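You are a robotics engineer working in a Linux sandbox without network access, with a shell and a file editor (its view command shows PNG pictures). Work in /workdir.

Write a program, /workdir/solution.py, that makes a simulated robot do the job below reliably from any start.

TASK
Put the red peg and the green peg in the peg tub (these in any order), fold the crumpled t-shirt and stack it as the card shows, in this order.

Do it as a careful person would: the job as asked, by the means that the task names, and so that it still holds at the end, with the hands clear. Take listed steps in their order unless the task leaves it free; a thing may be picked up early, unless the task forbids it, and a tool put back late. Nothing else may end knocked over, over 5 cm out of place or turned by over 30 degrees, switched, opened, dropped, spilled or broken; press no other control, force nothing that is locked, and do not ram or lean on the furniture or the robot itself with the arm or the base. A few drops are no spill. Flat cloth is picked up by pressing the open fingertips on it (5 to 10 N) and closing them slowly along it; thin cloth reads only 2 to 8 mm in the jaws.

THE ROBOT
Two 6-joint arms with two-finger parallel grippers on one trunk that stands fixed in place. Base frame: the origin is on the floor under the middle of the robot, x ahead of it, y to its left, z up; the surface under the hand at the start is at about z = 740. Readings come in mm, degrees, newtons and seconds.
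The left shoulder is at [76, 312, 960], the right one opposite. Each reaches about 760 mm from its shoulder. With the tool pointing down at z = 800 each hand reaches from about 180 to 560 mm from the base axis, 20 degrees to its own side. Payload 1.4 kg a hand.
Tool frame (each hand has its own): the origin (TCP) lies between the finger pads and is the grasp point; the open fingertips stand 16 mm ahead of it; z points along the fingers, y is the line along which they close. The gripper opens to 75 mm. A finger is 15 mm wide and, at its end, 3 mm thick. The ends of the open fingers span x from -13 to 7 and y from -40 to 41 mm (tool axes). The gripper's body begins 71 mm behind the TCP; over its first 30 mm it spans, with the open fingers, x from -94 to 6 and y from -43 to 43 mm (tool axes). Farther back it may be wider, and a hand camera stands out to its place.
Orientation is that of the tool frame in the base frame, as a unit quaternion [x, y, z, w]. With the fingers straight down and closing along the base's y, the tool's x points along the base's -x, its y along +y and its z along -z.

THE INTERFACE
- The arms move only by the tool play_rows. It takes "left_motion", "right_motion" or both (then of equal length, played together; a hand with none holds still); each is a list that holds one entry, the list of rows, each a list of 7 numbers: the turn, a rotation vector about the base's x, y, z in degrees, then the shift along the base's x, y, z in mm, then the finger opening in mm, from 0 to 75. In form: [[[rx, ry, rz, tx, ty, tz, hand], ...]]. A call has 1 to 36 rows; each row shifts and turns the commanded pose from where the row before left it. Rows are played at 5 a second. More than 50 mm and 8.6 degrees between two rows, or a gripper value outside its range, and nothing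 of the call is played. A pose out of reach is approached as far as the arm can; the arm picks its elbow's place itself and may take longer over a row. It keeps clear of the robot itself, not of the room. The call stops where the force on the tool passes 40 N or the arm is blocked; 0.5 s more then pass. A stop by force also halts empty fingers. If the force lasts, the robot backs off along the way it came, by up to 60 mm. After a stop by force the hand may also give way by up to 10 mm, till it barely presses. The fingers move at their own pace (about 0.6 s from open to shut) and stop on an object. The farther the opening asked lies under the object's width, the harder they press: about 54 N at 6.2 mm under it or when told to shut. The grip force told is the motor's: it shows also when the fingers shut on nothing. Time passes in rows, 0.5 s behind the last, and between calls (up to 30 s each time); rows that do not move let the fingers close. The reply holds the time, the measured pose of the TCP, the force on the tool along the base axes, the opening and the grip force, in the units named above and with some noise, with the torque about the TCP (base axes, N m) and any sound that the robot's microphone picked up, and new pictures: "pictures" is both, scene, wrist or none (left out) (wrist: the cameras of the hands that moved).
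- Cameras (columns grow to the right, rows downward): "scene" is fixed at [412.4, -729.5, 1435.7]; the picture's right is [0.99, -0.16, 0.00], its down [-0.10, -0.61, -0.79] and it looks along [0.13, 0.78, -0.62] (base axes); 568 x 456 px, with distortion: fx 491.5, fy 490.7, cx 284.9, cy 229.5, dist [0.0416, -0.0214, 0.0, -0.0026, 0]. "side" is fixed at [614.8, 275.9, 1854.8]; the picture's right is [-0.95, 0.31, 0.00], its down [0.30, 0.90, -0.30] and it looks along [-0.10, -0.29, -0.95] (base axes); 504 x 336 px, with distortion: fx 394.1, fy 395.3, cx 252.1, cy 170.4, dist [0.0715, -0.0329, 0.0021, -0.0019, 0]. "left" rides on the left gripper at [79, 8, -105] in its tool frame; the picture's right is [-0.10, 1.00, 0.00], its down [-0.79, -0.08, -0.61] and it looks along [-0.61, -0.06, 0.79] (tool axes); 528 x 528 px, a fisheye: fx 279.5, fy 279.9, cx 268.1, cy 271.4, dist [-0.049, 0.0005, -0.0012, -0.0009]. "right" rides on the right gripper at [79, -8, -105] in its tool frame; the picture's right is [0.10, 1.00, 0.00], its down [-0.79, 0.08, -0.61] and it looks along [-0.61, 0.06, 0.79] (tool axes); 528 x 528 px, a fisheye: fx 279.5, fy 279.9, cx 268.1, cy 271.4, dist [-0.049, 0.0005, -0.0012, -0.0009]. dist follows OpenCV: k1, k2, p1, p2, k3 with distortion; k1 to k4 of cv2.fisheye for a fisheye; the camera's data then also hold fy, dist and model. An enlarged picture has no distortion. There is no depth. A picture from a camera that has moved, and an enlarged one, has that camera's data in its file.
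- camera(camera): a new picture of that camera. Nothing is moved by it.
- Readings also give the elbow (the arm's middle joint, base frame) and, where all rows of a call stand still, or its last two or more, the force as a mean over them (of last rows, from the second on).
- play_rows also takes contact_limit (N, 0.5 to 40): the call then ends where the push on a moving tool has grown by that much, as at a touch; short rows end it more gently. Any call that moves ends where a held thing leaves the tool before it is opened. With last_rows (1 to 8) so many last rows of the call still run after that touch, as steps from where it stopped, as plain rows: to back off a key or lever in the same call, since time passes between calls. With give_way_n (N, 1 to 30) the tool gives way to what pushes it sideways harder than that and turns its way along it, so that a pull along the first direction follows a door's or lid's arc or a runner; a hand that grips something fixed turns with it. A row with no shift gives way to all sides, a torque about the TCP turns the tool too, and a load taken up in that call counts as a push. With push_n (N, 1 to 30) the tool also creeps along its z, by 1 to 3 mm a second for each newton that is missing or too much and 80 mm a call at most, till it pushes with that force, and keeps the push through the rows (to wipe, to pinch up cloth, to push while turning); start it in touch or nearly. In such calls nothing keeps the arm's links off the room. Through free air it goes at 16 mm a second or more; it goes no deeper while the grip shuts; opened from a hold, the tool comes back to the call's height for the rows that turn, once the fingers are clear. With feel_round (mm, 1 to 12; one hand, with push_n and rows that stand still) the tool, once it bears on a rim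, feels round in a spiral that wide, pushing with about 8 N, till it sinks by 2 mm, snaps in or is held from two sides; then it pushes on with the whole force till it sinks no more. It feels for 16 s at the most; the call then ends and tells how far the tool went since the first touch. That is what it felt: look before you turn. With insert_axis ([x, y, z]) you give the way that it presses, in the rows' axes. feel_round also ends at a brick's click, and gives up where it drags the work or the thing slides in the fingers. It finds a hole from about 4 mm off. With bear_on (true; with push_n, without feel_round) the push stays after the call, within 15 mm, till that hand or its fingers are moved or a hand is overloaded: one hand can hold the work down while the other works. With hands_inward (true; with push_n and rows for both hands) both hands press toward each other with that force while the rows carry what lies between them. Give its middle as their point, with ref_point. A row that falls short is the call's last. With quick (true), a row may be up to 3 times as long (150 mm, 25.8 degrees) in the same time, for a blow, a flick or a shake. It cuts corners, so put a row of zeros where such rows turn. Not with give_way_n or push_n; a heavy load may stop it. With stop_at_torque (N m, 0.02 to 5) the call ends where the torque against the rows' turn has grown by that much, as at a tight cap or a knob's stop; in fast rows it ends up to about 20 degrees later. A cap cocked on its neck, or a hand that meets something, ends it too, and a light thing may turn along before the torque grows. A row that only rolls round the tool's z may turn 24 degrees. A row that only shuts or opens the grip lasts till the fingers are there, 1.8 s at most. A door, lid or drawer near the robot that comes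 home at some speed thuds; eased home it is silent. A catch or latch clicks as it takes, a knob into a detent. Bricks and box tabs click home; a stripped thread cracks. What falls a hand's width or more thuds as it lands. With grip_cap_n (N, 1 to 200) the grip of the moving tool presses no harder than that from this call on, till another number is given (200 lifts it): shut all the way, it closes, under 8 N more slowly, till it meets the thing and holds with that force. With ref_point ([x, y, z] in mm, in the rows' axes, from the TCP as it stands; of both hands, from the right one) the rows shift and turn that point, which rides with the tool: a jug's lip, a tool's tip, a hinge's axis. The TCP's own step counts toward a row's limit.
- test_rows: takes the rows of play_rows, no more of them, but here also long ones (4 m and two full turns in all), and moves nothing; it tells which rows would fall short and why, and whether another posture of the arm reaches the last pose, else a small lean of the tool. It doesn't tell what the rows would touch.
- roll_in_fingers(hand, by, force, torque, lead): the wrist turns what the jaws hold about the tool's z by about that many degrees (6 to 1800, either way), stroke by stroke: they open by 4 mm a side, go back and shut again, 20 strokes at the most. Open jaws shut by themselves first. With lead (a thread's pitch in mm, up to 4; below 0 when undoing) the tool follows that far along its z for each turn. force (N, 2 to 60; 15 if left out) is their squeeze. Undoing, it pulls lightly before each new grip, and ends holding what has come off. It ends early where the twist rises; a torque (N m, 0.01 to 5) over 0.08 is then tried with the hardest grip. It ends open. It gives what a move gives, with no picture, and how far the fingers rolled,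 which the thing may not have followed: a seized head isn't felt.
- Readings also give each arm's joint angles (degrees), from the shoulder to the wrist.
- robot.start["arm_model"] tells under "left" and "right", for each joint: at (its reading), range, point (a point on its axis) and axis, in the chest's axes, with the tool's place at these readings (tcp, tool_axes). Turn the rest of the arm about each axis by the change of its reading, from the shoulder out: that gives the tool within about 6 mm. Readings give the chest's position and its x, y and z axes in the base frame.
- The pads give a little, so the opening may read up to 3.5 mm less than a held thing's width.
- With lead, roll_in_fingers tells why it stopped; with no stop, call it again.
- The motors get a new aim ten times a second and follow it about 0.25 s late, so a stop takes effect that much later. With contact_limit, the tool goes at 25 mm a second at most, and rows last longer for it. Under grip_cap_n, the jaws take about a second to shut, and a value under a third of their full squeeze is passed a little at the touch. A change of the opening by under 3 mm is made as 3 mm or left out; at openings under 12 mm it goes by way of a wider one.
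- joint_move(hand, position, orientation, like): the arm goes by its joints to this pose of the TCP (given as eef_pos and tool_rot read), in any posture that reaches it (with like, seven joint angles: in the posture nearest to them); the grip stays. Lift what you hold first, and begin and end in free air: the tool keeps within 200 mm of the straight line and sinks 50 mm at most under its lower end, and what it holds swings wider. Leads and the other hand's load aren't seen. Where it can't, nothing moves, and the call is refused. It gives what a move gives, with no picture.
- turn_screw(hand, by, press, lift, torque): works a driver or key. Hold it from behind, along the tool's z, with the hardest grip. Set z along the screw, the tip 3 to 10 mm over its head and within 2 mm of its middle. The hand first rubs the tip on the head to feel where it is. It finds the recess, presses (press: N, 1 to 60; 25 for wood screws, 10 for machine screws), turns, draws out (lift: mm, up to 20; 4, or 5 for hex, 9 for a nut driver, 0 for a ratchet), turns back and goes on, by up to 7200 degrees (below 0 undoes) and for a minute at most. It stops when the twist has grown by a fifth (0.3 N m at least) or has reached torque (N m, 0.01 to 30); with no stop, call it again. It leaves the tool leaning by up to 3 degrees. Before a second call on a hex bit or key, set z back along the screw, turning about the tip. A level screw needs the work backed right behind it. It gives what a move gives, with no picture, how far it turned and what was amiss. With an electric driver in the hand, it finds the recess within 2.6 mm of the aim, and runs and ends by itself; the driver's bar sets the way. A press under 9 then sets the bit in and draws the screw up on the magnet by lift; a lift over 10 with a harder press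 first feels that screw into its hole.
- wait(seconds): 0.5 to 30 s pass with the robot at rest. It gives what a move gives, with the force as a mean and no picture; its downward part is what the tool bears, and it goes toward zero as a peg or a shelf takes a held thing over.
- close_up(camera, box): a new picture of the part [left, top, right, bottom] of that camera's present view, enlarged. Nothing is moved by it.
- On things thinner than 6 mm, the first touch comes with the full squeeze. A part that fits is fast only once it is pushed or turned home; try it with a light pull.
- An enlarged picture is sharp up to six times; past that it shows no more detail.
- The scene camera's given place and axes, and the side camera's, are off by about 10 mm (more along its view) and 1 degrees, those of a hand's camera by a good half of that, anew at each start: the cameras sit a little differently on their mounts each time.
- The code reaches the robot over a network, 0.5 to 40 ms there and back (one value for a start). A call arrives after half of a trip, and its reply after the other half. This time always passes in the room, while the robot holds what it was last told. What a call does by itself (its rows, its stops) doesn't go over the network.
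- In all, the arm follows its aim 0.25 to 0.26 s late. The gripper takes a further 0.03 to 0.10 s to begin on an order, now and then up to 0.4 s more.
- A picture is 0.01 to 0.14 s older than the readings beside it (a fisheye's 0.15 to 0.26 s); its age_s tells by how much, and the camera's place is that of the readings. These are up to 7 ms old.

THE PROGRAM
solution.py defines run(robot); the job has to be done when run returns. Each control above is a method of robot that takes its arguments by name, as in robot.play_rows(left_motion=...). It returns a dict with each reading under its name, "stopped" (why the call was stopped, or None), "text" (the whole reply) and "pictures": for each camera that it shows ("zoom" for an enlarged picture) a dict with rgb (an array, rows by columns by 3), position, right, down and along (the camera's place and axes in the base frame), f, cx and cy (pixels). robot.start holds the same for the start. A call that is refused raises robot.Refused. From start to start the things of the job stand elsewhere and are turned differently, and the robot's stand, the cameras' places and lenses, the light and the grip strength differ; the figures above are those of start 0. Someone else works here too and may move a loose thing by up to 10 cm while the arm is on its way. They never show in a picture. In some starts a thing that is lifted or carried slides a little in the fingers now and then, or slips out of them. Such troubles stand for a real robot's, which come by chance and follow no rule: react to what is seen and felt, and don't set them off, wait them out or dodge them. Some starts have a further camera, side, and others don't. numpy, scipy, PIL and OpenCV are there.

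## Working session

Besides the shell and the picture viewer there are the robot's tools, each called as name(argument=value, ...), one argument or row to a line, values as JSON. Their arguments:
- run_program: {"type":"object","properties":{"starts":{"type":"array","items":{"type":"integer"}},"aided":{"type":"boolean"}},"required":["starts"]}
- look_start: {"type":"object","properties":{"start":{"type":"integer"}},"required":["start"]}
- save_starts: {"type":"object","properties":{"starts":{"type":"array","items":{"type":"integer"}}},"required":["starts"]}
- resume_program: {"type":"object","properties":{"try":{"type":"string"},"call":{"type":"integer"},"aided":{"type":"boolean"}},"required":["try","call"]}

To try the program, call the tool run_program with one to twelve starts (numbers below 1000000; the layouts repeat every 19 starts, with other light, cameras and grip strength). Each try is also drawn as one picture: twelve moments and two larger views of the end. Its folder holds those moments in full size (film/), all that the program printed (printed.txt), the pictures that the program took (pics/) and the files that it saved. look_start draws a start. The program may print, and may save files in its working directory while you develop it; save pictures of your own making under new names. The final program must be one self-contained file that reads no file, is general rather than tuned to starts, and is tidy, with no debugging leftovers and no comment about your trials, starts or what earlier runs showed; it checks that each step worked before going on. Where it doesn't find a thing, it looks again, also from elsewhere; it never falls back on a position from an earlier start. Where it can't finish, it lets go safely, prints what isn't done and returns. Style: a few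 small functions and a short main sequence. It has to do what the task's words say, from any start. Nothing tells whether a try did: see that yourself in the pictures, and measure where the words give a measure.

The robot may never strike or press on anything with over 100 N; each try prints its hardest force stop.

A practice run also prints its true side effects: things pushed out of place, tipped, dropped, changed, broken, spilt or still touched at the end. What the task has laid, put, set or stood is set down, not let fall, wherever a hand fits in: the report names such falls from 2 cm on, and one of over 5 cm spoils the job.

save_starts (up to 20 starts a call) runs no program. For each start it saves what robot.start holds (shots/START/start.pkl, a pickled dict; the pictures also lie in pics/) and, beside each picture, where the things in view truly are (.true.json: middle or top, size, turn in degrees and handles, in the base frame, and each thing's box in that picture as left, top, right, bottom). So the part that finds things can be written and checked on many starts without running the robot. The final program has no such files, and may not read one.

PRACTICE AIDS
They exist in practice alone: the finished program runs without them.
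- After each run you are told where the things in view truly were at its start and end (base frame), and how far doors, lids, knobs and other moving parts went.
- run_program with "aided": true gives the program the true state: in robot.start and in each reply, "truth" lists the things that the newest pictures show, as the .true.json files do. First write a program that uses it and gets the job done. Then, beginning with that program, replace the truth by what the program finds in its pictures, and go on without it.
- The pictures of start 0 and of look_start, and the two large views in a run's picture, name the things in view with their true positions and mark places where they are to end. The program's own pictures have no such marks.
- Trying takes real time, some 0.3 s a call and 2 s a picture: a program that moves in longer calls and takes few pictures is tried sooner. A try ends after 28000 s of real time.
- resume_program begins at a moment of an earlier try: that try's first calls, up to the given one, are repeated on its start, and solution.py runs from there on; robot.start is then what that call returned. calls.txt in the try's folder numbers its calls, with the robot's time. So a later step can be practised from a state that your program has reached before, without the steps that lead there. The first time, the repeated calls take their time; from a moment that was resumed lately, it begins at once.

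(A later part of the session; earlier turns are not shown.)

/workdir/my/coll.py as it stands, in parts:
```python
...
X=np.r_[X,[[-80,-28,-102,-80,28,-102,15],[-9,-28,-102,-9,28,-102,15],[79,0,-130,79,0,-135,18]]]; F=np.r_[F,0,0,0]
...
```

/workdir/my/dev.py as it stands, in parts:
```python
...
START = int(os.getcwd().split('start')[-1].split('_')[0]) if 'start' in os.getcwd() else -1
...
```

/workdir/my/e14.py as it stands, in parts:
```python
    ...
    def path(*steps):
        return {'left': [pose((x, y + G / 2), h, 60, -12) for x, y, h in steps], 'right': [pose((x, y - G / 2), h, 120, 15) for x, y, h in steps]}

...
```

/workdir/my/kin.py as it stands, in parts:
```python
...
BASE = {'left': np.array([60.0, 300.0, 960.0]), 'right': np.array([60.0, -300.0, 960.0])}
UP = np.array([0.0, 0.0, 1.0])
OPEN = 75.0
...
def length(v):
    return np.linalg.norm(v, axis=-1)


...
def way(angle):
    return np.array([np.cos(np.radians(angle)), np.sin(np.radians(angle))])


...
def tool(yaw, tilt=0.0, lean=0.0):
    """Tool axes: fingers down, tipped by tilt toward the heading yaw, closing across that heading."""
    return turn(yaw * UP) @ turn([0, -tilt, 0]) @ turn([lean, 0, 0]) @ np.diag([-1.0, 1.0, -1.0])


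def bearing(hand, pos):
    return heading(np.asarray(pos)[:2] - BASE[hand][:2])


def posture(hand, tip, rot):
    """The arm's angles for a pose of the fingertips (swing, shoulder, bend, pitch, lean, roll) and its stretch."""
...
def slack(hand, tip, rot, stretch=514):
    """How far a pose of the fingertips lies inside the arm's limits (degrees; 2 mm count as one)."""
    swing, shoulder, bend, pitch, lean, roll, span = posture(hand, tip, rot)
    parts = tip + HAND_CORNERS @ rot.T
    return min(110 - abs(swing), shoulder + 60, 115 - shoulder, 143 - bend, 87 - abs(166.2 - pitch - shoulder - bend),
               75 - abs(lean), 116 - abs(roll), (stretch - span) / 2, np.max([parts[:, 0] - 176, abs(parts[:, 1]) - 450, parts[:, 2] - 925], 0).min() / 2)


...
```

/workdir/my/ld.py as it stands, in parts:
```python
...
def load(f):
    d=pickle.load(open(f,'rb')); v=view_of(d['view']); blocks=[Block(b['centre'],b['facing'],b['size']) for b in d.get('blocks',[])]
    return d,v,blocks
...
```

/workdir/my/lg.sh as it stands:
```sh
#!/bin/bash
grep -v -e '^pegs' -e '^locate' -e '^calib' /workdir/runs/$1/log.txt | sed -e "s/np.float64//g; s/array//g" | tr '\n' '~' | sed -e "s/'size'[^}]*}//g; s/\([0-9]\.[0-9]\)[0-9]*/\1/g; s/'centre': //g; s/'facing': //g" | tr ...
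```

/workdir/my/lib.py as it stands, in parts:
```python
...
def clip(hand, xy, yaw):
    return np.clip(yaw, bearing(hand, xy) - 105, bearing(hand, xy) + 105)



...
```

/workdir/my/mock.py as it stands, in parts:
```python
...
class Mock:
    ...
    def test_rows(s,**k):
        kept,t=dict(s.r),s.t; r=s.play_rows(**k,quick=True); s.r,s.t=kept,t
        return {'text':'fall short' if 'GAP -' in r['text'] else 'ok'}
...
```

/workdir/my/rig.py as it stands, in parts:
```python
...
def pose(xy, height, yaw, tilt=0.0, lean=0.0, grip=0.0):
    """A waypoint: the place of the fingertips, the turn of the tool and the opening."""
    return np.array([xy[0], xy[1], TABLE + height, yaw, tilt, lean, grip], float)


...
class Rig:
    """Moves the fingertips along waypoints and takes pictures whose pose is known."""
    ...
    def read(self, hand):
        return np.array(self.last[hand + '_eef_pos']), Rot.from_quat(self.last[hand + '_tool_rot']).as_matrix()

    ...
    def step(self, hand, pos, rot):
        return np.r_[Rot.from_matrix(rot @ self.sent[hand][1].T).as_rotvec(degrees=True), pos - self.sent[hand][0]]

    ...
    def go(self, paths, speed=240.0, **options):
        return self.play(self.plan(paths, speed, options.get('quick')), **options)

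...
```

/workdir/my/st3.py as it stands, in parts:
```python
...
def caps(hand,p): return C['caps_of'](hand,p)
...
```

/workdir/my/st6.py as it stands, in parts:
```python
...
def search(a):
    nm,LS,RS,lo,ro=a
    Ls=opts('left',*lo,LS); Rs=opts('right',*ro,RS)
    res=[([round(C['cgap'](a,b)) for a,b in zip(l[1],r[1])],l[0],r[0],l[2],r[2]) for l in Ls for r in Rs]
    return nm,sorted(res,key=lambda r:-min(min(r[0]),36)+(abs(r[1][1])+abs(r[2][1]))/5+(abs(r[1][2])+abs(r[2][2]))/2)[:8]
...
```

View /workdir/runs/033_start8/film.png

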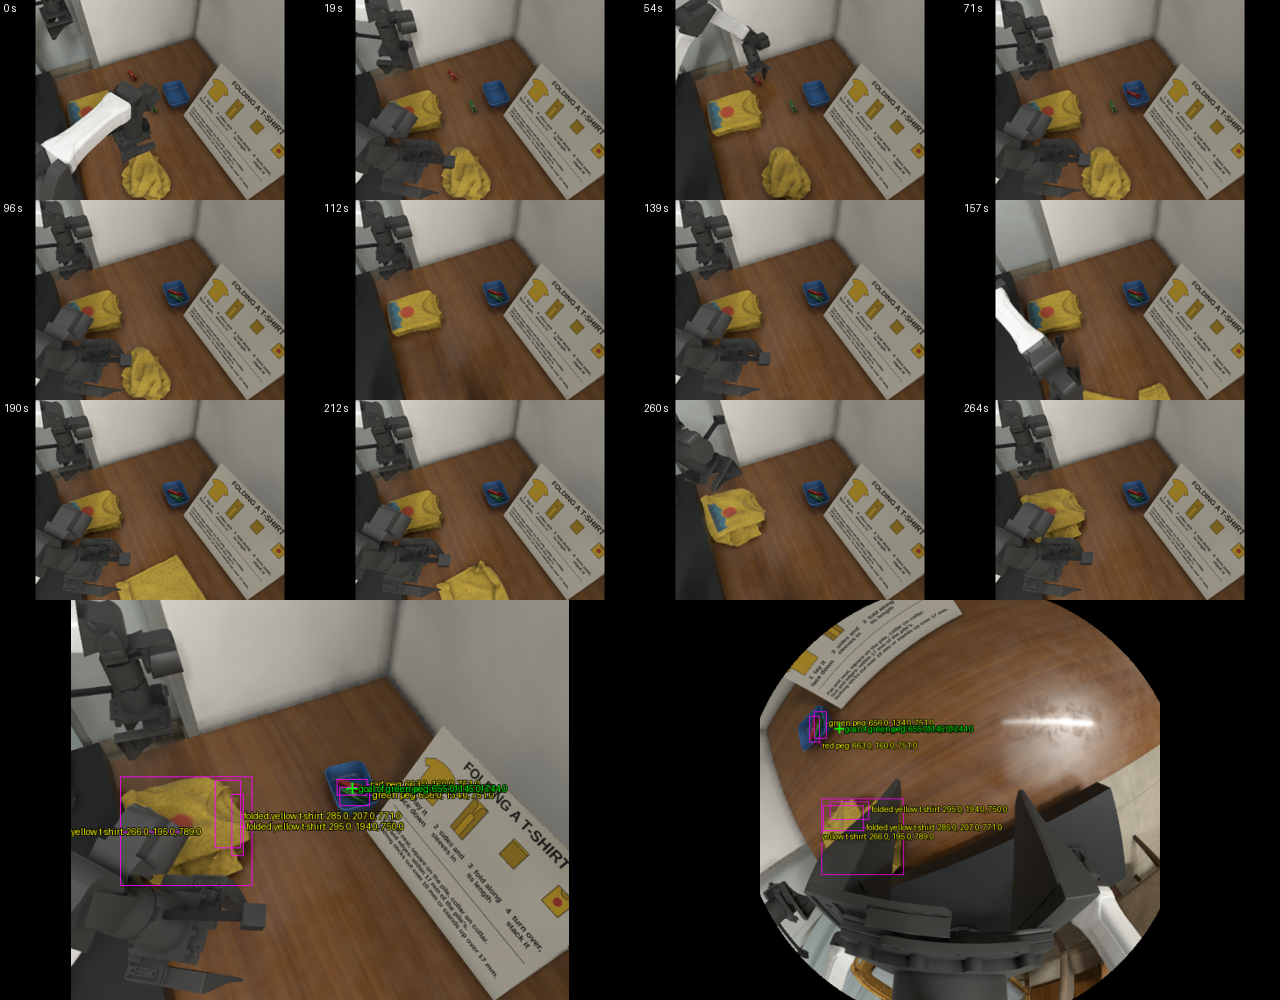

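View /workdir/my/a.png

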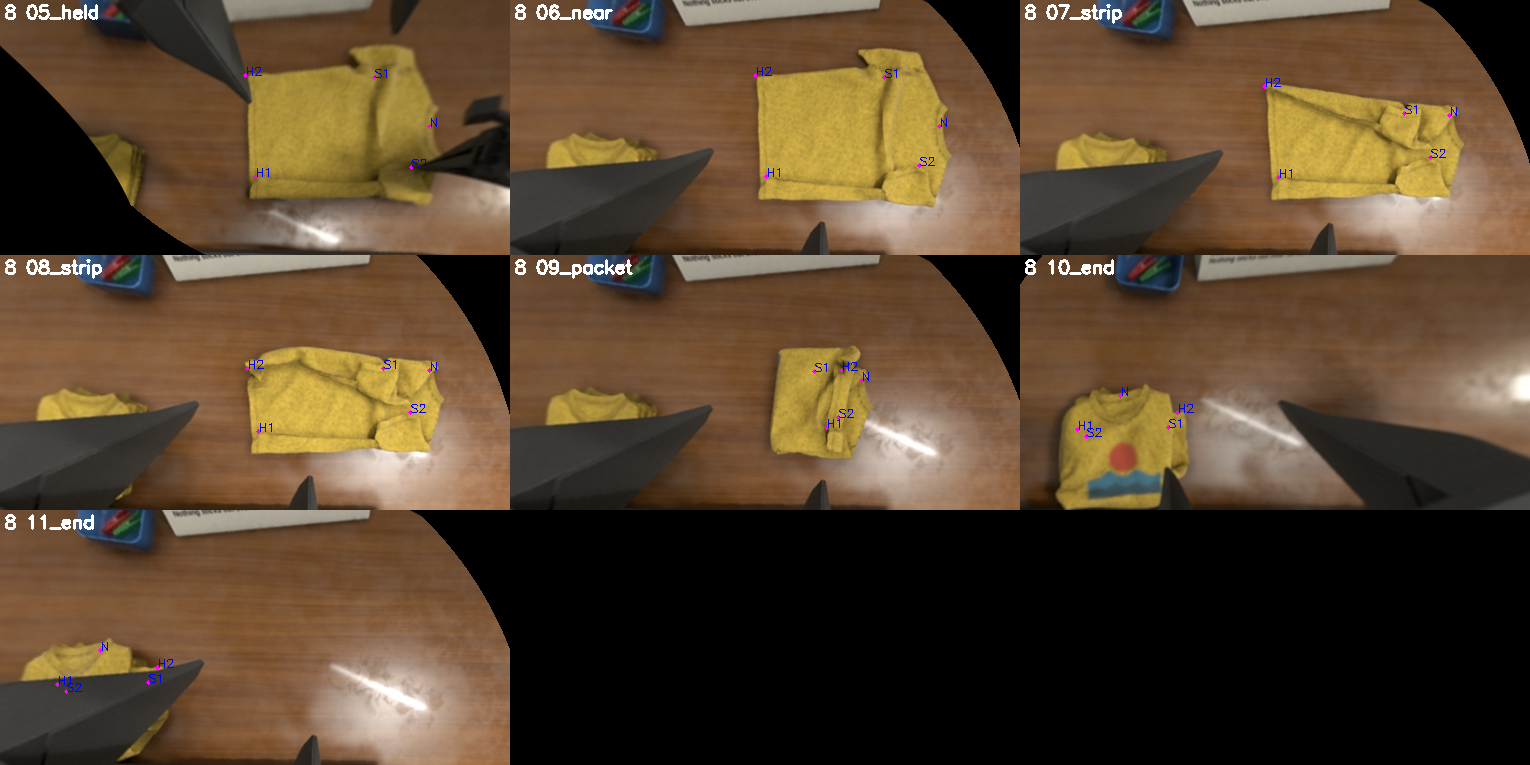

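```bash
cd /workdir; cat my/coll.py my/mock.py; cat my/st6.py; tail -1 runs/033_start8/log.txt | fold -w 3000 | head -3; grep -h "leant" runs/03*/log.txt | cut -c1-250
```

```text
exec(open('/workdir/my/c2.py').read().split("A,B,K=[],[],[]")[0].replace("for f in sorted(glob","for f in [] and sorted(glob"))
_d=np.load('/workdir/my/caps.npz'); X=_d['x'].reshape(-1,7).copy(); F=_d['F']
X[0]=(0,18,0,-25,25,-80,8); X[1]=(0,-18,0,-25,-25,-80,8)
X=np.r_[X,[[-80,-28,-102,-80,28,-102,15],[-9,-28,-102,-9,28,-102,15],[79,0,-130,79,0,-135,18]]]; F=np.r_[F,0,0,0]
def segd(p1,q1,p2,q2):
    d1,d2,r=q1-p1,q2-p2,p1-p2
    a,e,f,c,b=(d1*d1).sum(-1)+1e-6,(d2*d2).sum(-1)+1e-6,(d2*r).sum(-1),(d1*r).sum(-1),(d1*d2).sum(-1)
    s=np.clip((b*f-c*e)/(a*e-b*b+1e-6),0,1); t=np.clip((b*s+f)/e,0,1); s=np.clip((b*t-c)/a,0,1)
    return length(r+d1*s[...,None]-d2*t[...,None])
def caps_of(hand,p):
    M=frames(hand,p)[F]
    return [np.einsum('cij,cj->ci',M,np.c_[q,np.ones(len(q))]) for q in (X[:,:3],X[:,3:6])]
def cgap(a,b): return (segd(a[0][:,None],a[1][:,None],b[0][None],b[1][None])-X[:,6][:,None]-X[:,6][None]).min()
def gap(L,R): return cgap(caps_of('left',L),caps_of('right',R))
def P(xy,h,yaw,tilt=0,lean=0): return np.array([xy[0],xy[1],TABLE+h,yaw,tilt,lean,0.])
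def sl(hand,p): return slack(hand,p[:3],tool(*p[3:6]))
"""python3 my/mock.py 'expr' view-globs... : dry run of solution.py pieces with saved views"""
import sys,glob,pickle,os
os.makedirs('/tmp/mock_start16',exist_ok=True); os.chdir('/tmp/mock_start16'); os.system('rm -f *')
C={}; exec(open("/workdir/my/coll.py").read(),C)
exec(open('/workdir/solution.py').read())
def view_of(d):
    v=View.__new__(View); vars(v).update(d); return v
files=[f for p in sys.argv[2:] for f in sorted(glob.glob('/workdir/'+p))]
class Mock:
    def __init__(s):
        s.start=pickle.load(open('/workdir/shots/16/start.pkl','rb')); s.r=dict(s.start); s.t=0
    def play_rows(s,left_motion=None,right_motion=None,**k):
        r=s.r=dict(s.r,stopped=None,text=''); n=len((left_motion or right_motion)[0]); worst=99; where=None
        assert not(left_motion and right_motion) or len(left_motion[0])==len(right_motion[0])
        for i in range(n):
            P={}
            for h,m in (('left',left_motion),('right',right_motion)):
                if m:
                    row=np.array(m[0][i]); lim=3 if k.get('quick') else 1
                    assert length(row[:3])<=8.6*lim and length(row[3:6])<=50*lim and 0<=row[6]<=75,(h,row)
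                    r[h+'_eef_pos']=np.array(r[h+'_eef_pos'])+row[3:6]; r[h+'_tool_rot']=(Rot.from_rotvec(row[:3],degrees=True)*Rot.from_quat(r[h+'_tool_rot'])).as_quat(); r[h+'_grip_width']=max(row[6],WIDTH)
                R=Rot.from_quat(r[h+'_tool_rot']).as_matrix(); tip=r[h+'_eef_pos']+R@TIP
                if m and slack(h,tip,R)<0: r['text']+=' SLACK %s %d %s %.0f'%(h,i,np.int32(tip),slack(h,tip,R))
                y,t,l=Rot.from_matrix(R@tool(0)).as_euler('ZYX',degrees=True); P[h]=np.r_[tip,y,-t,l,0]
            g=C['gap'](P['left'],P['right']); where=(i,np.int32(P['left']),np.int32(P['right'])) if g<worst else where; worst=min(worst,g)
        if worst<25: r['text']+=' GAP %.0f %s %s %s'%(worst,*where)
        s.t+=n/5+.5; r['time_s']=s.t; return r
    def test_rows(s,**k):
        kept,t=dict(s.r),s.t; r=s.play_rows(**k,quick=True); s.r,s.t=kept,t
        return {'text':'fall short' if 'GAP -' in r['text'] else 'ok'}
    def wait(s,seconds): s.t+=seconds; return s.r
    def camera(s,camera): return {}
WIDTH=3
class Done(Exception): pass
def look(self,hand):
    if not files: raise Done
    d=pickle.load(open(files.pop(0),'rb')); return view_of(d['view'])
Rig.look=look; keep=lambda *a,**k:None
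robot=Mock(); rig=Rig(robot); rig.dash(PARK)
blocks=[Block((335,381),3,PILE),Block((601,369),-85,TUB)]
try: exec(sys.argv[1])
except Done: pass
import sys; sys.path.insert(0,"/workdir/my"); from st1 import *
from multiprocessing import Pool
caps=C['caps_of']
def opts(hand,yaws,tilts,leans,spots):
    out=[]
    for y,t,l in itertools.product(yaws,tilts,leans):
        ps=[fixed(hand,P(s[:2],s[2],y,t,l)) for s in spots]
        s=min(sl(hand,p) for p in ps)
        if s>=1.5: out.append(((y,t,l),[caps(hand,p) for p in ps],round(max(abs(p[5]) for p in ps if p[2]<745) if spots[0][2]==0 else 0)))
    return out
def search(a):
    nm,LS,RS,lo,ro=a
    Ls=opts('left',*lo,LS); Rs=opts('right',*ro,RS)
    res=[([round(C['cgap'](a,b)) for a,b in zip(l[1],r[1])],l[0],r[0],l[2],r[2]) for l in Ls for r in Rs]
    return nm,sorted(res,key=lambda r:-min(min(r[0]),36)+(abs(r[1][1])+abs(r[2][1]))/5+(abs(r[1][2])+abs(r[2][2]))/2)[:8]
def pairs(hs,y,G): return [(360-G/2+dx,y+dy,h) for h in hs for dx,dy in ((0,-10),(15,10))],[(360+G/2+dx,y-dy,h) for h in hs for dx,dy in ((0,-10),(15,10))]
for nm,out in Pool(2).map(search,[('fold edge',*pairs((0,130),-122,152),((30,38,46),range(-8,33,8),(0,-6,-12)),((105,112,120,128),range(0,33,8),(0,6,12))),
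   ('hem',*pairs((0,130),-160,135),((-135,-120,-105),range(0,25,8),(0,6,12)),((-80,-65,-50),range(-16,9,8),(0,-6,6))),
   ('up',[(292,15,155),(292,-110,200),(292,-70,140)],[(428,15,155),(428,-110,200),(428,-70,140)],((-150,-135,-120),range(-16,25,8),(0,10,20,30)),((-80,-65,-50),range(-32,9,8),(0,-10,-20,10))),
   ('down',[(292,-260,75),(292,-310,28)],[(428,-260,75),(428,-310,28)],((-135,-120,-105),range(0,25,8),(0,10,20)),((-80,-65,-50),range(-16,9,8),(0,-10,10)))]):
    print(nm)
    for r in out: print('   ',r)
[{'name': 'red peg', 'centre': [663.0, 160.0, 751.0], 'size': [72.0, 21.0, 15.0], 'yaw': -48.0, 'tilt': 0, 'foot_top_z': [744.0, 759.0]}, {'name': 'peg tub', 'top': [655.0, 145.0, 744.0], 'size': [112.0, 82.0], 'yaw': -97.0}, {'name': 'green peg', 'centre': [656.0, 134.0, 751.0], 'size': [72.0, 21.0, 15.0], 'yaw': -53.0, 'tilt': 0, 'foot_top_z': [744.0, 759.0]}, {'name': 'yellow t-shirt', 'centre': [266.0, 195.0, 789.0], 'corners': [[356.0, 302.0, 781.0], [174.0, 308.0, 793.0], [176.0, 94.0, 770.0], [391.0, 102.0, 785.0]], 'top_z': 822.0, 'own_corners': [[314.0, 294.0, 782.0], [352.0, 74.0, 742.0], [320.0, 94.0, 780.0], [299.0, 274.0, 796.0]], 'lies_open': 0.38, 'neck': [390.0, 198.0, 783.0]}, {'name': 'folded yellow t-shirt', 'centre': [285.0, 207.0, 771.0], 'size': [189.0, 229.0, 21.0], 'yaw': -95.0, 'tilt': 0, 'foot_top_z': [761.0, 782.0]}, {'name': 'folded yellow t-shirt', 'centre': [295.0, 194.0, 750.0], 'size': [189.0, 229.0, 21.0], 'yaw': -97.0, 'tilt': 0, 'foot_top_z': [738.0, 762.0]}]
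  [2.6|3] l [248 300 998] e[-2  0 -2  0  0  1] F[-1  2 -1] w75.2 f0 r [ 247 -301  999] e[-3 -1  0  0  0  0] F[-1  2 -4] w75.2 f0 the left forearm leant on something, up to 4 N
  [2.6|3] l [248 300 998] e[-2  0 -2  0  0  0] F[-1  1 -1] w75.2 f0 r [ 246 -301  999] e[-4 -1 -1  0  1  0] F[1 2 2] w75.2 f0 the left forearm leant on something, up to 4 N
  [275.2|1885] l [202 361 813] e[12 -4 11  0 -1  0] F[ 1 -2  2] w5.2 f57 r [176  68 816] e[12  0 14  7 -2  0] F[ 0 -1  1] w4.2 f14 right hand out of reach, approached as far as the arm can: row 14 (row 14: the arm would meet the robot's body; short b
  [2.7|3] l [248 300 998] e[-1  0 -2  0  0  1] F[1 2 2] w75.2 f0 r [ 247 -301  999] e[-3 -1 -1  0  0  0] F[ 0  0 -1] w75.2 f0 the left forearm leant on something, up to 4 N
  [225.4|2350] l [ 283 -286  775] e[ 4 -1  9 -1 -1  0] F[-4 12  3] w2.4 f57 r [ 458 -297  772] e[0 4 3 1 0 0] F[ 4 -1 -1] w3.5 f57 the right upper arm leant on something, up to 6 N
```

```bash
cd /workdir; python3 - <<'E'
import json,glob
for s in range(19):
    T={}
    for f in glob.glob(f'shots/{s}/**/*.true.json',recursive=True):
        d=json.load(open(f))
        for t in (d if isinstance(d,list) else d.get('things',d)):
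            T.setdefault(t['name'],t)
    g=lambda n:(T[n].get('centre') or T[n].get('top')) if n in T else None
    print(s,'pile',g('folded yellow t-shirt'),'tub',g('peg tub'),'shirt',g('yellow t-shirt'),[ (n,g(n)) for n in T if 'card' in n])
E
grep -E "^(held|near|strip|half|packet|stack)" runs/033_start{8,12,16}/log.txt | sed 's/np.float64//g' | cut -c1-260
```

```text
0 pile [338.0, 155.0, 771.0] tub [612.0, 145.0, 744.0] shirt [423.0, -103.0, 768.0] []
1 pile [289.0, 263.0, 771.0] tub [602.0, 241.0, 744.0] shirt [431.0, -85.0, 768.0] []
2 pile [280.0, 123.0, 771.0] tub [523.0, 34.0, 744.0] shirt [417.0, -168.0, 768.0] []
3 pile [336.0, 130.0, 771.0] tub [607.0, 151.0, 744.0] shirt [430.0, -224.0, 768.0] []
4 pile [330.0, 106.0, 771.0] tub [638.0, 106.0, 744.0] shirt [508.0, -284.0, 768.0] []
5 pile [283.0, 70.0, 771.0] tub [659.0, 115.0, 744.0] shirt [395.0, -221.0, 768.0] []
6 pile [287.0, 130.0, 771.0] tub [558.0, 88.0, 744.0] shirt [350.0, -276.0, 768.0] []
7 pile [339.0, 109.0, 771.0] tub [588.0, -114.0, 744.0] shirt [483.0, -253.0, 768.0] []
8 pile [285.0, 207.0, 771.0] tub [655.0, 145.0, 744.0] shirt [383.0, -155.0, 768.0] []
9 pile [127.0, 297.0, 771.0] tub [297.0, 492.0, 744.0] shirt [342.0, 133.0, 768.0] [('folding card', [625.0, 385.0, 873.0])]
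10 pile [336.0, 64.0, 771.0] tub [606.0, -23.0, 744.0] shirt [498.0, -250.0, 768.0] []
11 pile [338.0, 93.0, 771.0] tub [624.0, 158.0, 744.0] shirt [472.0, -200.0, 768.0] []
12 pile [330.0, 93.0, 771.0] tub [690.0, 37.0, 744.0] shirt [485.0, -233.0, 768.0] []
13 pile [278.0, 148.0, 771.0] tub [564.0, 155.0, 744.0] shirt [398.0, -207.0, 768.0] []
14 pile [336.0, 216.0, 771.0] tub [651.0, 265.0, 744.0] shirt [484.0, -160.0, 768.0] []
15 pile [295.0, 176.0, 771.0] tub [617.0, 52.0, 744.0] shirt [438.0, -199.0, 768.0] []
16 pile [335.0, 381.0, 771.0] tub [601.0, 369.0, 744.0] shirt [496.0, 47.0, 768.0] []
17 pile [313.0, 180.0, 771.0] tub [583.0, -26.0, 744.0] shirt [463.0, -197.0, 768.0] []
18 pile [337.0, 170.0, 771.0] tub [669.0, 175.0, 744.0] shirt [403.0, -144.0, 768.0] []
runs/033_start8/log.txt:held [ 379.7 -116.3] -88.26353557099654 0.069 None [-72.4 375.1] 345 (585, 320, 590, 440)
runs/033_start8/log.txt:near [ 377.3 -116.2] -89.62043313829005 0.065 ((-0.028846377608428498), (-113.02502627649157)) [204.3 363.2] 0.0
runs/033_start8/log.txt:strip ((0.0296779713895176), (-118.49930268220378)) ((-0.15207599673068153), (141.5168803029979)) [136.7   4.7]
runs/033_start8/log.txt:half {'left': array([ 274.9, -150.5]), 'right': array([ 453.9, -124.3])} [ 372.5 -436. ] 91.55457795875537 -344.2129597055441
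runs/033_start8/log.txt:packet ((379.54620361328125, -267.4100036621094), (219.51589965820312, 252.7269287109375), 84.61068725585938)
runs/033_start8/log.txt:stack [ 372.5 -178. ] [284.6 208.8] -4.718782616153706
runs/033_start12/log.txt:held [ 376.4 -109.4] -87.1238200037641 0.151 ((-0.05017773063420457), (-112.68611579117679)) [-70.7 344.2] 305 (585, 320, 590, 440)
runs/033_start12/log.txt:near [ 380.8 -101.2] -89.21097161201949 0.154 ((0.14603051125279062), (-136.56162509477062)) [216.2 363.8] 0.0
runs/033_start12/log.txt:strip ((0.12467770144616576), (-133.21174567970988)) ((-0.213751743857118), (152.24220429335074)) [146.7  38.8]
runs/033_start12/log.txt:half {'left': array([ 284.9, -157.7]), 'right': array([ 465.8, -146.5])} [ 387.8 -417.3] 92.69457100459506 -305.2540090562401
runs/033_start12/log.txt:packet ((367.0, -245.0), (242.0, 254.0), 90.0)
runs/033_start12/log.txt:stack [ 362.5 -150.8] [328.2  90.1] 4.485655760261518
runs/033_start16/log.txt:held [ 380.5 -124.4] -88.51946706751852 0.077 ((-0.06868013429139493), (-111.08557476814254)) [-67.3 349. ] 325 (585, 320, 590, 440)
runs/033_start16/log.txt:near [ 372.6 -124.5] -86.71392243748357 0.057 ((0.04916984682660351), (-107.9353739936029)) [200.7 365.6] 0.0
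runs/033_start16/log.txt:strip ((0.060108761837775165), (-106.16535106388241)) ((-0.2117965001746243), (171.41560402267083)) [159.9  30.7]
runs/033_start16/log.txt:half {'left': array([ 296.2, -145.8]), 'right': array([ 460.5, -149.4])} [ 396.2 -442.6] 93.46417506298381 -358.42508742820564
```

```bash
cd /workdir; cat my/c2.py | head -30; cat my/st1.py | head -14; cat > /tmp/g.py <<'E'
import sys; sys.path.insert(0,"/workdir/my")
C={}; exec(open("/workdir/my/coll.py").read(),C)
import numpy as np
np.set_printoptions(suppress=True,linewidth=200,precision=0)
print(np.c_[C['F'],C['X']])
P=C['P']
def tab(L,R):
    a,b=C['caps_of']('left',L),C['caps_of']('right',R); X=C['X']
    D=C['segd'](a[0][:,None],a[1][:,None],b[0][None],b[1][None])-X[:,6][:,None]-X[:,6][None]
    for k in np.argsort(D.ravel())[:4]: print('   ',np.unravel_index(k,D.shape),round(D.ravel()[k]))
print('8 end'); tab(P((283,-286),35,-126,4),P((458,-297),32,-68,-10))
print('16 abort'); tab(P((299,-143),151,-151,-4,18),P((459,-140),134,-76,-14))
print('16 abort cmd'); tab(P((304,-277),30,-126,4,0),P((467,-260),30,-68,-10))
E
python3 /tmp/g.py
```

```text
exec(''.join(open(f'/workdir/my/{n}.py').read() for n in ('kin',)))
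import pickle,glob,re
np.set_printoptions(suppress=True,precision=0,linewidth=200)
S=[]
for f in sorted(glob.glob('/workdir/runs/021_start*/coll.pkl')): S+=pickle.load(open(f,'rb'))
def frames(hand,p):
    rot=tool(*p[3:6]); tip=p[:3]
    sw,sh,be,pi,le,ro,span=posture(hand,tip,rot)
    out=np.r_[way(sw),0]; side=np.r_[way(sw+90),0]
    w=tip-182.3*rot[:,2]-44*rot[:,0]
    pi=np.radians(pi); ahead=np.cos(pi)*out+np.sin(pi)*UP; down=np.sin(pi)*out-np.cos(pi)*UP
    elbow=BASE[hand]+20*out+264*(np.sin(np.radians(sh))*out+np.cos(np.radians(sh))*UP)
    fd=np.sin(np.radians(sh+be))*out+np.cos(np.radians(sh+be))*UP
    # frames: tool (origin tip), link4 (origin w; ahead, side, down), forearm (origin joint4; along, side, normal)
    j4=w-74*down
    return np.array([np.c_[rot,tip],np.c_[ahead,side,down,w],np.c_[fd,side,np.cross(fd,side),j4]])
A,B,K=[],[],[]
for L,Rs,t in S:
    if t.startswith('every'):
        for r in (Rs[-1],): A.append(frames('left',L)); B.append(frames('right',r)); K.append(1)
    else:
        m=re.search(r'row (\d+): the arm would meet the other',t)
        if not m or 'left hand would' in t: continue
        k=int(m.group(1))
        if k<=2: continue
        A.append(frames('left',L)); B.append(frames('right',(Rs[k-1]+Rs[k-2])/2)); K.append(0)
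A,B,K=map(np.array,(A,B,K)); print(len(K),(K==0).sum())
# capsules: frame, p0, p1, r
caps=[(0,(0,20,-5),(-30,20,-80),12),(0,(0,-20,-5),(-30,-20,-80),12),(0,(-60,0,-105),(-25,0,-105),42),(0,(-44,0,-110),(-44,0,-190),38),(0,(79,0,-125),(30,0,-130),30),(0,(0,0,-200),(90,0,-200),10),
      (1,(0,0,0),(60,0,0),35),(1,(40,0,0),(0,0,-74),35),(2,(0,0,0),(-250,0,-30),35)]
C={}; exec(open("/workdir/my/coll.py").read(),C); globals().update({k:C[k] for k in 'P gap sl way np itertools tool slack within_reach Rot TABLE'.split()})
def fixed(hand,p):
    R=within_reach(hand,p[:3],tool(*p[3:6])); y,t,l=Rot.from_matrix(R@tool(0)).as_euler('ZYX',degrees=True); return np.r_[p[:3],y,-t,l,0]
def rate(L,R):
    L2,R2=fixed('left',L),fixed('right',R)
    return round(sl('left',L2)),round(sl('right',R2)),round(gap(L2,R2))
if __name__=='__main__':
  G=165
  print('pick')
  for c in ((355,-70),(335,-50),(375,-90)):
    res=[]
    for ly,lt,ll,ry,rt,rl in itertools.product((-60,-45,-30,-15),(0,10,20,30),(0,-12),(30,45,60),(10,20,30),(0,12,-12)):
        L,R=P((c[0]+G/2,c[1]),0,ly,lt,ll),P((c[0]-G/2,c[1]),0,ry,rt,rl)
        if min(sl('left',L),sl('right',R))>=3: res.append((round(gap(L,R)),ly,lt,ll,ry,rt,rl))
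[[   0.    0.   18.    0.  -25.   25.  -80.    8.]
 [   0.    0.  -18.    0.  -25.  -25.  -80.    8.]
 [   0. -100.   14. -111.   19.    2. -129.    4.]
 [   0.  -43.   -4. -164.  -45.    5. -206.   27.]
 [   0.   99.   -1. -141.   51.    5. -148.    3.]
 [   1.   -4.    7.   -5.   72.   -6.   10.   26.]
 [   1.   84.   22.    4.   80.  -11.  -38.   11.]
 [   1.   12.  -25.  -42.  -19.  -27.  -59.   20.]
 [   1.   66.   -1.  -21.   -9.   10.  -44.   30.]
 [   2.   12.    9.   -9.  -58.   -7.   18.   39.]
 [   2.  -63.    7.   29. -240.   73.   68.   31.]
 [   0.  -80.  -28. -102.  -80.   28. -102.   15.]
 [   0.   -9.  -28. -102.   -9.   28. -102.   15.]
 [   0.   79.    0. -130.   79.    0. -135.   18.]]
8 end
    (np.int64(13), np.int64(13)) 72
    (np.int64(13), np.int64(4)) 78
    (np.int64(4), np.int64(13)) 82
    (np.int64(9), np.int64(10)) 85
16 abort
    (np.int64(8), np.int64(10)) 66
    (np.int64(6), np.int64(10)) 67
    (np.int64(9), np.int64(10)) 72
    (np.int64(13), np.int64(13)) 73
16 abort cmd
    (np.int64(13), np.int64(13)) 55
    (np.int64(4), np.int64(13)) 61
    (np.int64(13), np.int64(4)) 67
    (np.int64(4), np.int64(4)) 69
```

```bash
cd /workdir; cat my/e12.py; sed -n 30,60p my/c2.py; cat my/c3.py; cat my/mk.sh; grep -n "" runs/033_start8/calls.txt | sed -n '1,3p'; grep -n "camera" runs/033_start8/calls.txt | tail -24; grep "^##" runs/033_start8/log.txt | cut -c1-60
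```

```text
def run(robot):
    import re
    rig = Rig(robot)
    rig.go({'left': pose((330, 200), 220, -30, grip=OPEN), 'right': pose((330, -300), 220, 30, grip=OPEN)})
    rng = np.random.default_rng(START)
    out = []
    while len(out) < 260:
        h = rng.choice([10, 60, 250, 420])
        l = np.array([rng.uniform(240, 520), rng.uniform(-170, 260)])
        d = way(rng.uniform(-200, 10))
        L = pose(l, h, bearing('left', l) + rng.uniform(-112, 112), rng.uniform(-25, 40), grip=36)
        yaw, tilt, dh = bearing('right', l + 160 * d) + rng.uniform(-112, 112), rng.uniform(-25, 40), rng.choice([0, 0, 0, 60, -60]) if h > 100 else 0
        far = rng.choice([300, 360])
        Rs = [pose(l + k * d, h + dh, yaw, tilt, grip=36) for k in np.arange(far, 60, -9)]
        ok = lambda hand, p: slack(hand, p[:3], tool(*p[3:6])) >= 2.5
        if not ok('left', L) or not all(ok('right', p) for p in Rs[:-8:4]):
            continue
        Rs = Rs[:next((i for i, p in enumerate(Rs) if not ok('right', p)), len(Rs))][:34]
        rows = {}
        for hand, ps in (('left', [L] * len(Rs)), ('right', Rs)):
            kept, rows[hand] = rig.sent[hand], []
            for q in ps:
                order = rig.order(hand, q)
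                rows[hand].append([*rig.step(hand, *order), q[6]])
                rig.sent[hand] = order
            rig.sent[hand] = kept
        try:
            text = robot.test_rows(**{h + '_motion': [np.array(x).tolist()] for h, x in rows.items()})['text']
        except robot.Refused as e:
            text = 'refused ' + str(e)
        out.append((L, Rs, text))
    pickle.dump(out, open('coll.pkl', 'wb'))
      (1,(0,0,0),(60,0,0),35),(1,(40,0,0),(0,0,-74),35),(2,(0,0,0),(-250,0,-30),35)]
F=np.array([c[0] for c in caps]); x0=np.array([[*c[1],*c[2],c[3]] for c in caps],float)
def segd(p1,q1,p2,q2):
    d1,d2,r=q1-p1,q2-p2,p1-p2
    a,e,f,c,b=(d1*d1).sum(-1)+1e-6,(d2*d2).sum(-1)+1e-6,(d2*r).sum(-1),(d1*r).sum(-1),(d1*d2).sum(-1)
    s=np.clip((b*f-c*e)/(a*e-b*b+1e-6),0,1); t=np.clip((b*s+f)/e,0,1); s=np.clip((b*t-c)/a,0,1)
    return length(r+d1*s[...,None]-d2*t[...,None])
def gaps(x,A,B):
    x=x.reshape(-1,7)
    pt=lambda M,q:np.einsum('ncij,cj->nci',M[:,F],np.c_[q,np.ones(len(q))])
    return segd(pt(A,x[:,:3])[:,:,None],pt(A,x[:,3:6])[:,:,None],pt(B,x[:,:3])[:,None],pt(B,x[:,3:6])[:,None])-x[:,6][:,None]-x[:,6][None]
def res(x,tau,prior):
    g=gaps(x,A,B).reshape(len(A),-1); m=g.min(1); w=np.exp(-(g-m[:,None])/tau); m=(g*w).sum(1)/w.sum(1)
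    return np.r_[np.where(K==0,m,np.minimum(m,0)),(x-x0.ravel())*prior]
if __name__=='__main__':
    x=x0.ravel().copy()
    r=res(x,.5,0)[:len(K)]; print('start',np.percentile(r[K==0],[1,5,25,50,75,95,99]))
    for tau,sc in ((10,15),(5,8),(2,5),(1,4)):
        x=optimize.least_squares(res,x,args=(tau,.1),loss='soft_l1',f_scale=sc,max_nfev=15).x
        r=res(x,.5,0)[:len(K)]; print(tau,np.percentile(r[K==0],[1,5,25,50,75,95,99]),np.percentile(r[K==1],[1,5]))
    print(x.reshape(-1,7))
    g=gaps(x,A,B)[K==0].reshape((K==0).sum(),-1).argmin(1); print(np.bincount(g,minlength=len(F)**2).reshape(len(F),-1))
    np.save('/workdir/my/caps.npy',x)
exec(open('/workdir/my/c2.py').read().split("if __name__")[0])
caps=[(0,(0,15,0),(-25,15,-70),10),(0,(0,-15,0),(-25,-15,-70),10),(0,(-80,0,-106),(0,0,-115),20),(0,(-44,0,-130),(-44,0,-200),30),(0,(90,0,-135),(60,0,-145),15),
      (1,(-9,0,-5),(75,0,5),28),(1,(72,0,-20),(70,0,-70),20),(1,(40,-20,-60),(0,-20,-74),25),(1,(40,20,-60),(0,20,-74),25),(2,(0,0,0),(-80,0,40),35),(2,(-60,0,60),(-250,0,60),35)]
F=np.array([c[0] for c in caps]); x0=np.array([[*c[1],*c[2],c[3]] for c in caps],float)
x=x0.ravel().copy()
for tau,sc in ((4,10),(2,5),(1,4),(.5,3)):
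    x=optimize.least_squares(res,x,args=(tau,.15),loss='soft_l1',f_scale=sc,max_nfev=14).x
    r=res(x,.3,0)[:len(K)]; print(tau,np.percentile(r[K==0],[1,5,25,50,75,95,99]),np.percentile(r[K==1],[1,5]))
print(x.reshape(-1,7))
g=gaps(x,A,B)[K==0].reshape((K==0).sum(),-1).argmin(1); print(np.bincount(g,minlength=len(F)**2).reshape(len(F),-1))
np.savez('/workdir/my/caps.npz',x=x,F=F)
#!/bin/bash
cd /workdir/my; ./build.sh my/kin.py my/see.py my/rig.py my/things.py my/pegs.py my/shirt.py my/spread.py my/fold.py my/dev.py my/$1.py; python3 -m pyflakes ../solution.py 2>/dev/null
1:1 3.4 s play_rows
2:2 4.9 s play_rows
3:3 4.9 s camera
59:59 92.6 s camera
62:62 95.8 s camera
65:65 98.0 s camera
66:66 98.2 s camera
75:75 118.7 s camera
76:76 118.8 s camera
85:85 140.1 s camera
86:86 140.3 s camera
99:99 160.5 s camera
100:100 160.7 s camera
111:111 181.3 s camera
112:112 181.6 s camera
118:118 189.4 s camera
119:119 189.6 s camera
127:127 201.4 s camera
128:128 201.6 s camera
136:136 212.0 s camera
137:137 212.2 s camera
147:147 232.5 s camera
148:148 232.7 s camera
163:163 260.6 s camera
164:164 260.7 s camera
167:167 263.8 s camera
168:168 263.9 s camera
## 1 look t=98.0 open 0.19 top 821.0 [[352, -201, 741], [315
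## 2 look t=118.6 open 0.28 top 791.0 [[321, -181, 777], [29
## 3 look t=140.1 open 0.37 top 785.0 [[292, -212, 748], [36
## 4 look t=160.5 open 0.68 top 773.0 [[265, -145, 743], [42
## 5 held t=181.3 open 0.77 top 771.0 [[310, -143, 747], [53
## 6 near t=189.4 open 0.78 top 772.0 [[310, -144, 747], [53
## 7 strip t=201.4 open 0.59 top 779.0 [[309, -149, 747], [5
## 8 strip t=212.0 open 0.57 top 776.0 [[311, -149, 747], [4
## 9 packet t=232.5 open 0.3 top 803.0 [[320, -276, 782], [4
## 10 end t=260.6 open 0.38 top 822.0 [[314, 294, 782], [352
## 11 end t=263.8 open 0.38 top 822.0 [[314, 294, 782], [352
```

```bash
cd /workdir; cat > my/e16.py <<'E'


def run(robot):
    rig = Rig(robot)
    rig.go({'left': pose((330, 200), 220, -30, grip=OPEN), 'right': pose((330, -400), 220, 0, grip=OPEN)})
    rng = np.random.default_rng(START + 100)
    out = []
    while len(out) < 200:
        h = rng.choice([10, 60, 130, 200])
        l = np.array([rng.uniform(260, 380), rng.uniform(-310, -60)])
        L = pose(l, h, bearing('left', l) + rng.choice([-1, 1]) * rng.uniform(30, 112), rng.uniform(-25, 40), rng.uniform(-25, 25), grip=36)
        r = l + (rng.uniform(150, 200), 0)
        twist, tilt, lean = rng.uniform(-112, 112), rng.uniform(-25, 35), rng.uniform(-15, 15)
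        Rs = [pose(q := BASE['right'][:2] + length(r - BASE['right'][:2]) * way(bearing('right', r) - a), h, bearing('right', q) + twist, tilt, lean, grip=36) for a in np.arange(34, -16, -1.5)]
        ok = lambda hand, p: slack(hand, p[:3], tool(*p[3:6])) >= 2.5
        if not ok('left', L) or not all(ok('right', p) for p in Rs[::4]):
            continue
        rows = {}
        for hand, ps in (('left', [L] * len(Rs)), ('right', Rs)):
            kept, rows[hand] = rig.sent[hand], []
            for q in ps:
                order = rig.order(hand, q)
                rows[hand].append([*rig.step(hand, *order), q[6]])
                rig.sent[hand] = order
            rig.sent[hand] = kept
        try:
            text = robot.test_rows(**{h + '_motion': [np.array(x).tolist()] for h, x in rows.items()})['text']
        except robot.Refused as e:
            text = 'refused ' + str(e)
        out.append((L, Rs, text))
    pickle.dump(out, open('coll.pkl', 'wb'))
E
my/mk.sh e16
```

```text
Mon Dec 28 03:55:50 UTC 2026
```

run_program(
  starts=[0,8,16],
  aided=true,
)

```text
start 0: the program ran to its end; ended at 16 s after 201 calls; force stops 0; side effects: none; picture: runs/034_start0/film.png
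truly, at the start (base frame, mm): red peg middle [528.0, 279.0, 747.0], turned -81.0 degrees; peg tub top [612.0, 145.0, 744.0], turned -69.0 degrees; green peg middle [588.0, 2.0, 747.0], turned -97.0 degrees; yellow t-shirt middle [423.0, -103.0, 768.0], its own corners (two of the hem, then the upper outer ends) [[411.0, -158.0, 741.0], [335.0, -71.0, 742.0], [332.0, -78.0, 742.0], [473.0, -118.0, 741.0]], the middle of its top edge [469.0, -44.0, 745.0], 19% lying open; folded yellow t-shirt middle [338.0, 155.0, 771.0], turned -91.0 degrees; folded yellow t-shirt middle [348.0, 145.0, 750.0], turned -93.0 degrees; peg tub middle [612.0, 145.0, 762.0], turned -69.0 degrees
truly, at the end (base frame, mm): red peg middle [528.0, 279.0, 747.0], turned -81.0 degrees; peg tub top [612.0, 145.0, 744.0], turned -69.0 degrees; green peg middle [588.0, 2.0, 747.0], turned -97.0 degrees; yellow t-shirt middle [423.0, -103.0, 768.0], its own corners (two of the hem, then the upper outer ends) [[411.0, -158.0, 741.0], [335.0, -71.0, 742.0], [332.0, -78.0, 742.0], [473.0, -118.0, 741.0]], the middle of its top edge [469.0, -44.0, 745.0], 19% lying open; folded yellow t-shirt middle [338.0, 155.0, 771.0], turned -91.0 degrees; folded yellow t-shirt middle [348.0, 145.0, 750.0], turned -93.0 degrees; peg tub middle [612.0, 145.0, 762.0], turned -69.0 degrees

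start 8: the program ran to its end; ended at 12 s after 201 calls; force stops 0; side effects: none; picture: runs/034_start8/film.png
truly, at the start (base frame, mm): red peg middle [514.0, 354.0, 747.0], turned -82.0 degrees; peg tub top [655.0, 145.0, 744.0], turned -97.0 degrees; green peg middle [534.0, 137.0, 747.0], turned -96.0 degrees; yellow t-shirt middle [383.0, -155.0, 768.0], its own corners (two of the hem, then the upper outer ends) [[352.0, -201.0, 741.0], [315.0, -92.0, 742.0], [309.0, -97.0, 742.0], [424.0, -187.0, 741.0]], the middle of its top edge [449.0, -118.0, 745.0], 19% lying open; folded yellow t-shirt middle [285.0, 207.0, 771.0], turned -95.0 degrees; folded yellow t-shirt middle [295.0, 194.0, 750.0], turned -97.0 degrees
truly, at the end (base frame, mm): red peg middle [514.0, 354.0, 747.0], turned -82.0 degrees; peg tub top [655.0, 145.0, 744.0], turned -97.0 degrees; green peg middle [534.0, 137.0, 747.0], turned -96.0 degrees; yellow t-shirt middle [383.0, -155.0, 768.0], its own corners (two of the hem, then the upper outer ends) [[352.0, -201.0, 741.0], [315.0, -92.0, 742.0], [309.0, -97.0, 742.0], [424.0, -187.0, 741.0]], the middle of its top edge [449.0, -118.0, 745.0], 19% lying open; folded yellow t-shirt middle [285.0, 207.0, 771.0], turned -95.0 degrees; folded yellow t-shirt middle [295.0, 194.0, 750.0], turned -97.0 degrees; peg tub middle [655.0, 145.0, 762.0], turned -97.0 degrees

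start 16: the program ran to its end; ended at 12 s after 201 calls; force stops 0; side effects: none; picture: runs/034_start16/film.png
truly, at the start (base frame, mm): red peg middle [516.0, 502.0, 747.0], turned -102.0 degrees; peg tub top [601.0, 369.0, 744.0], turned -85.0 degrees; green peg middle [550.0, 220.0, 747.0], turned -38.0 degrees; yellow t-shirt middle [496.0, 47.0, 768.0], its own corners (two of the hem, then the upper outer ends) [[495.0, -10.0, 741.0], [404.0, 62.0, 742.0], [402.0, 55.0, 742.0], [548.0, 42.0, 741.0]], the middle of its top edge [531.0, 113.0, 745.0], 19% lying open; folded yellow t-shirt middle [335.0, 381.0, 771.0], turned -87.0 degrees; folded yellow t-shirt middle [348.0, 375.0, 750.0], turned -89.0 degrees
truly, at the end (base frame, mm): red peg middle [516.0, 502.0, 747.0], turned -102.0 degrees; peg tub top [601.0, 369.0, 744.0], turned -85.0 degrees; green peg middle [550.0, 220.0, 747.0], turned -38.0 degrees; yellow t-shirt middle [496.0, 47.0, 768.0], its own corners (two of the hem, then the upper outer ends) [[495.0, -10.0, 741.0], [404.0, 62.0, 742.0], [402.0, 55.0, 742.0], [548.0, 42.0, 741.0]], the middle of its top edge [531.0, 113.0, 745.0], 19% lying open; folded yellow t-shirt middle [335.0, 381.0, 771.0], turned -87.0 degrees; folded yellow t-shirt middle [348.0, 375.0, 750.0], turned -89.0 degrees; peg tub middle [601.0, 369.0, 762.0], turned -85.0 degrees
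```

```bash
cd /workdir; cat > my/c6.py <<'E'
exec(''.join(open(f'/workdir/my/{n}.py').read() for n in ('kin',)))
import pickle,glob,re
np.set_printoptions(suppress=True,precision=0,linewidth=200)
def frames(hand,p):
    rot=tool(*p[3:6]); tip=p[:3]
    sw,sh,be,pi,le,ro,span=posture(hand,tip,rot)
    out=np.r_[way(sw),0]; side=np.r_[way(sw+90),0]
    w=tip-182.3*rot[:,2]-44*rot[:,0]
    pi=np.radians(pi); ahead=np.cos(pi)*out+np.sin(pi)*UP; down=np.sin(pi)*out-np.cos(pi)*UP
    ud=np.sin(np.radians(sh))*out+np.cos(np.radians(sh))*UP
    fd=np.sin(np.radians(sh+be))*out+np.cos(np.radians(sh+be))*UP
    return np.array([np.c_[rot,tip],np.c_[ahead,side,down,w],np.c_[fd,side,np.cross(fd,side),w-74*down],np.c_[ud,side,np.cross(ud,side),BASE[hand]+20*out]])
def segd(p1,q1,p2,q2):
    d1,d2,r=q1-p1,q2-p2,p1-p2
    a,e,f,c,b=(d1*d1).sum(-1)+1e-6,(d2*d2).sum(-1)+1e-6,(d2*r).sum(-1),(d1*r).sum(-1),(d1*d2).sum(-1)
    s=np.clip((b*f-c*e)/(a*e-b*b+1e-6),0,1); t=np.clip((b*s+f)/e,0,1); s=np.clip((b*t-c)/a,0,1)
    return length(r+d1*s[...,None]-d2*t[...,None])
if __name__=='__main__':
    A,B,K,N=[],[],[],[]
    for run in ('021','034'):
      for f in sorted(glob.glob(f'/workdir/runs/{run}_start*/coll.pkl')):
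        for L,Rs,t in pickle.load(open(f,'rb')):
            if t.startswith('every'):
                for r in (Rs[-1],Rs[-10]): A.append(frames('left',L)); B.append(frames('right',r)); K.append(1); N.append(run=='034')
            else:
                m=re.search(r'row (\d+): the arm would meet the other',t)
                if not m or 'left hand would' in t: continue
                k=int(m.group(1))
                if k<=2: continue
                A.append(frames('left',L)); B.append(frames('right',(Rs[k-1]+Rs[k-2])/2)); K.append(0); N.append(run=='034')
    A,B,K,N=map(np.array,(A,B,K,N)); print(len(K),(K==0).sum(),(N&(K==0)).sum())
    d=np.load('/workdir/my/caps.npz'); x0=np.r_[d['x'].reshape(-1,7),[[0,0,0,264,0,0,30],[264,-20,0,264,20,0,35]]]; F=np.r_[d['F'],3,3]
    x0[10]=(-60,0,60,-250,0,60,30)
    def gaps(x):
        x=x.reshape(-1,7); pt=lambda M,q:np.einsum('ncij,cj->nci',M[:,F],np.c_[q,np.ones(len(q))])
        return segd(pt(A,x[:,:3])[:,:,None],pt(A,x[:,3:6])[:,:,None],pt(B,x[:,:3])[:,None],pt(B,x[:,3:6])[:,None])-x[:,6][:,None]-x[:,6][None]
    def res(x,tau,prior):
        g=gaps(x).reshape(len(A),-1); m=g.min(1); w=np.exp(-(g-m[:,None])/tau); m=(g*w).sum(1)/w.sum(1)
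        return np.r_[np.where(K==0,m,np.minimum(m,0)),(x-x0.ravel())*prior]
    x=x0.ravel().copy()
    for tau,sc in ((0,0),(3,8),(1,4)):
        if tau: x=optimize.least_squares(res,x,args=(tau,.15),loss='soft_l1',f_scale=sc,max_nfev=10).x
        r=res(x,.3,0)[:len(K)]; print(tau,np.percentile(r[(K==0)&N],[1,5,25,50,75,95,99]),np.percentile(r[(K==0)&~N],[1,5,25,50,75,95,99]),np.percentile(r[K==1],[1,5]),flush=True)
    print(np.c_[F,x.reshape(-1,7)])
    g=gaps(x)[(K==0)&N].reshape(((K==0)&N).sum(),-1).argmin(1); print(np.bincount(g,minlength=len(F)**2).reshape(len(F),-1))
    np.savez('/workdir/my/caps2.npz',x=x,F=F)
E
time python3 my/c6.py
```

```text
1916 1264 434
0 [-11.  -6.   1.   6.  14.  25.  32.] [-7. -5. -2. -0.  2.  7. 18.] [-4. -1.]
3 [-13.  -8.  -4.  -1.   1.   7.  13.] [-10.  -8.  -4.  -2.   1.   5.  14.] [-4. -1.]
1 [-12.  -7.  -2.   0.   2.   8.  14.] [-9. -6. -3. -0.  2.  7. 16.] [-3. -0.]
[[   0.   -4.   43.   13.  -45.   48. -111.    2.]
 [   0.   22.  -40.  -48. -103.  -61.  -85.    2.]
 [   0. -105.   16. -112.   22.    6. -132.    3.]
 [   0.  -43.    2. -167.  -45.   -3. -206.   30.]
 [   0.  102.   -1. -143.   43.    3. -148.    3.]
 [   1.    3.    8.   -7.   70.   -8.    8.   26.]
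 [   1.   83.   24.    3.   75.  -20.  -35.   10.]
 [   1.    8.  -20.  -44.  -18.  -18.  -53.   26.]
 [   1.   64.   -0.  -22.   -7.   17.  -55.   31.]
 [   2.   -6.   -2.   -1.  -63.   -5.   17.   45.]
 [   2.  -36.   17.   21. -251.   -0.   38.   29.]
 [   3.    9.  -40.   39.  212.    3.   -3.   43.]
 [   3.  252.   16.  -10.  296.   39.    0.   34.]]
[[ 0  0  0  0  0  0  0  0  0  0  0  0  0]
 [ 4  0  0  0  4  0  0  0  0  0  0  0  0]
 [ 0  0  1  0  6  0  0  0  0  0  0  0  0]
 [ 0  0  0  0  6  0  0  0  0  0  0  0  0]
 [ 2  0  5  4  0  0  0  0  0  0  0  0  0]
 [ 1  0  4  7 11  1  0  0  5  0  0  4  5]
 [ 0  0  0 13  3  0  0  0 20  4  0 11 21]
 [ 0  0  0  0  0  0  0  0  0  0  0  0  0]
 [ 0  0  0  2  1  3  0  0 36 63 18  7 12]
 [ 0  0  0  0  0  0  0  0  0 31 41  8 54]
 [ 0  0  0  0  0  0  0  0  0  4 12  0  0]
 [ 0  0  0  0  0  0  0  0  0  0  0  0  0]
 [ 0  0  0  0  0  0  0  0  0  0  0  0  0]]
real	0m45.716s
user	0m39.357s
sys	0m8.189s
```

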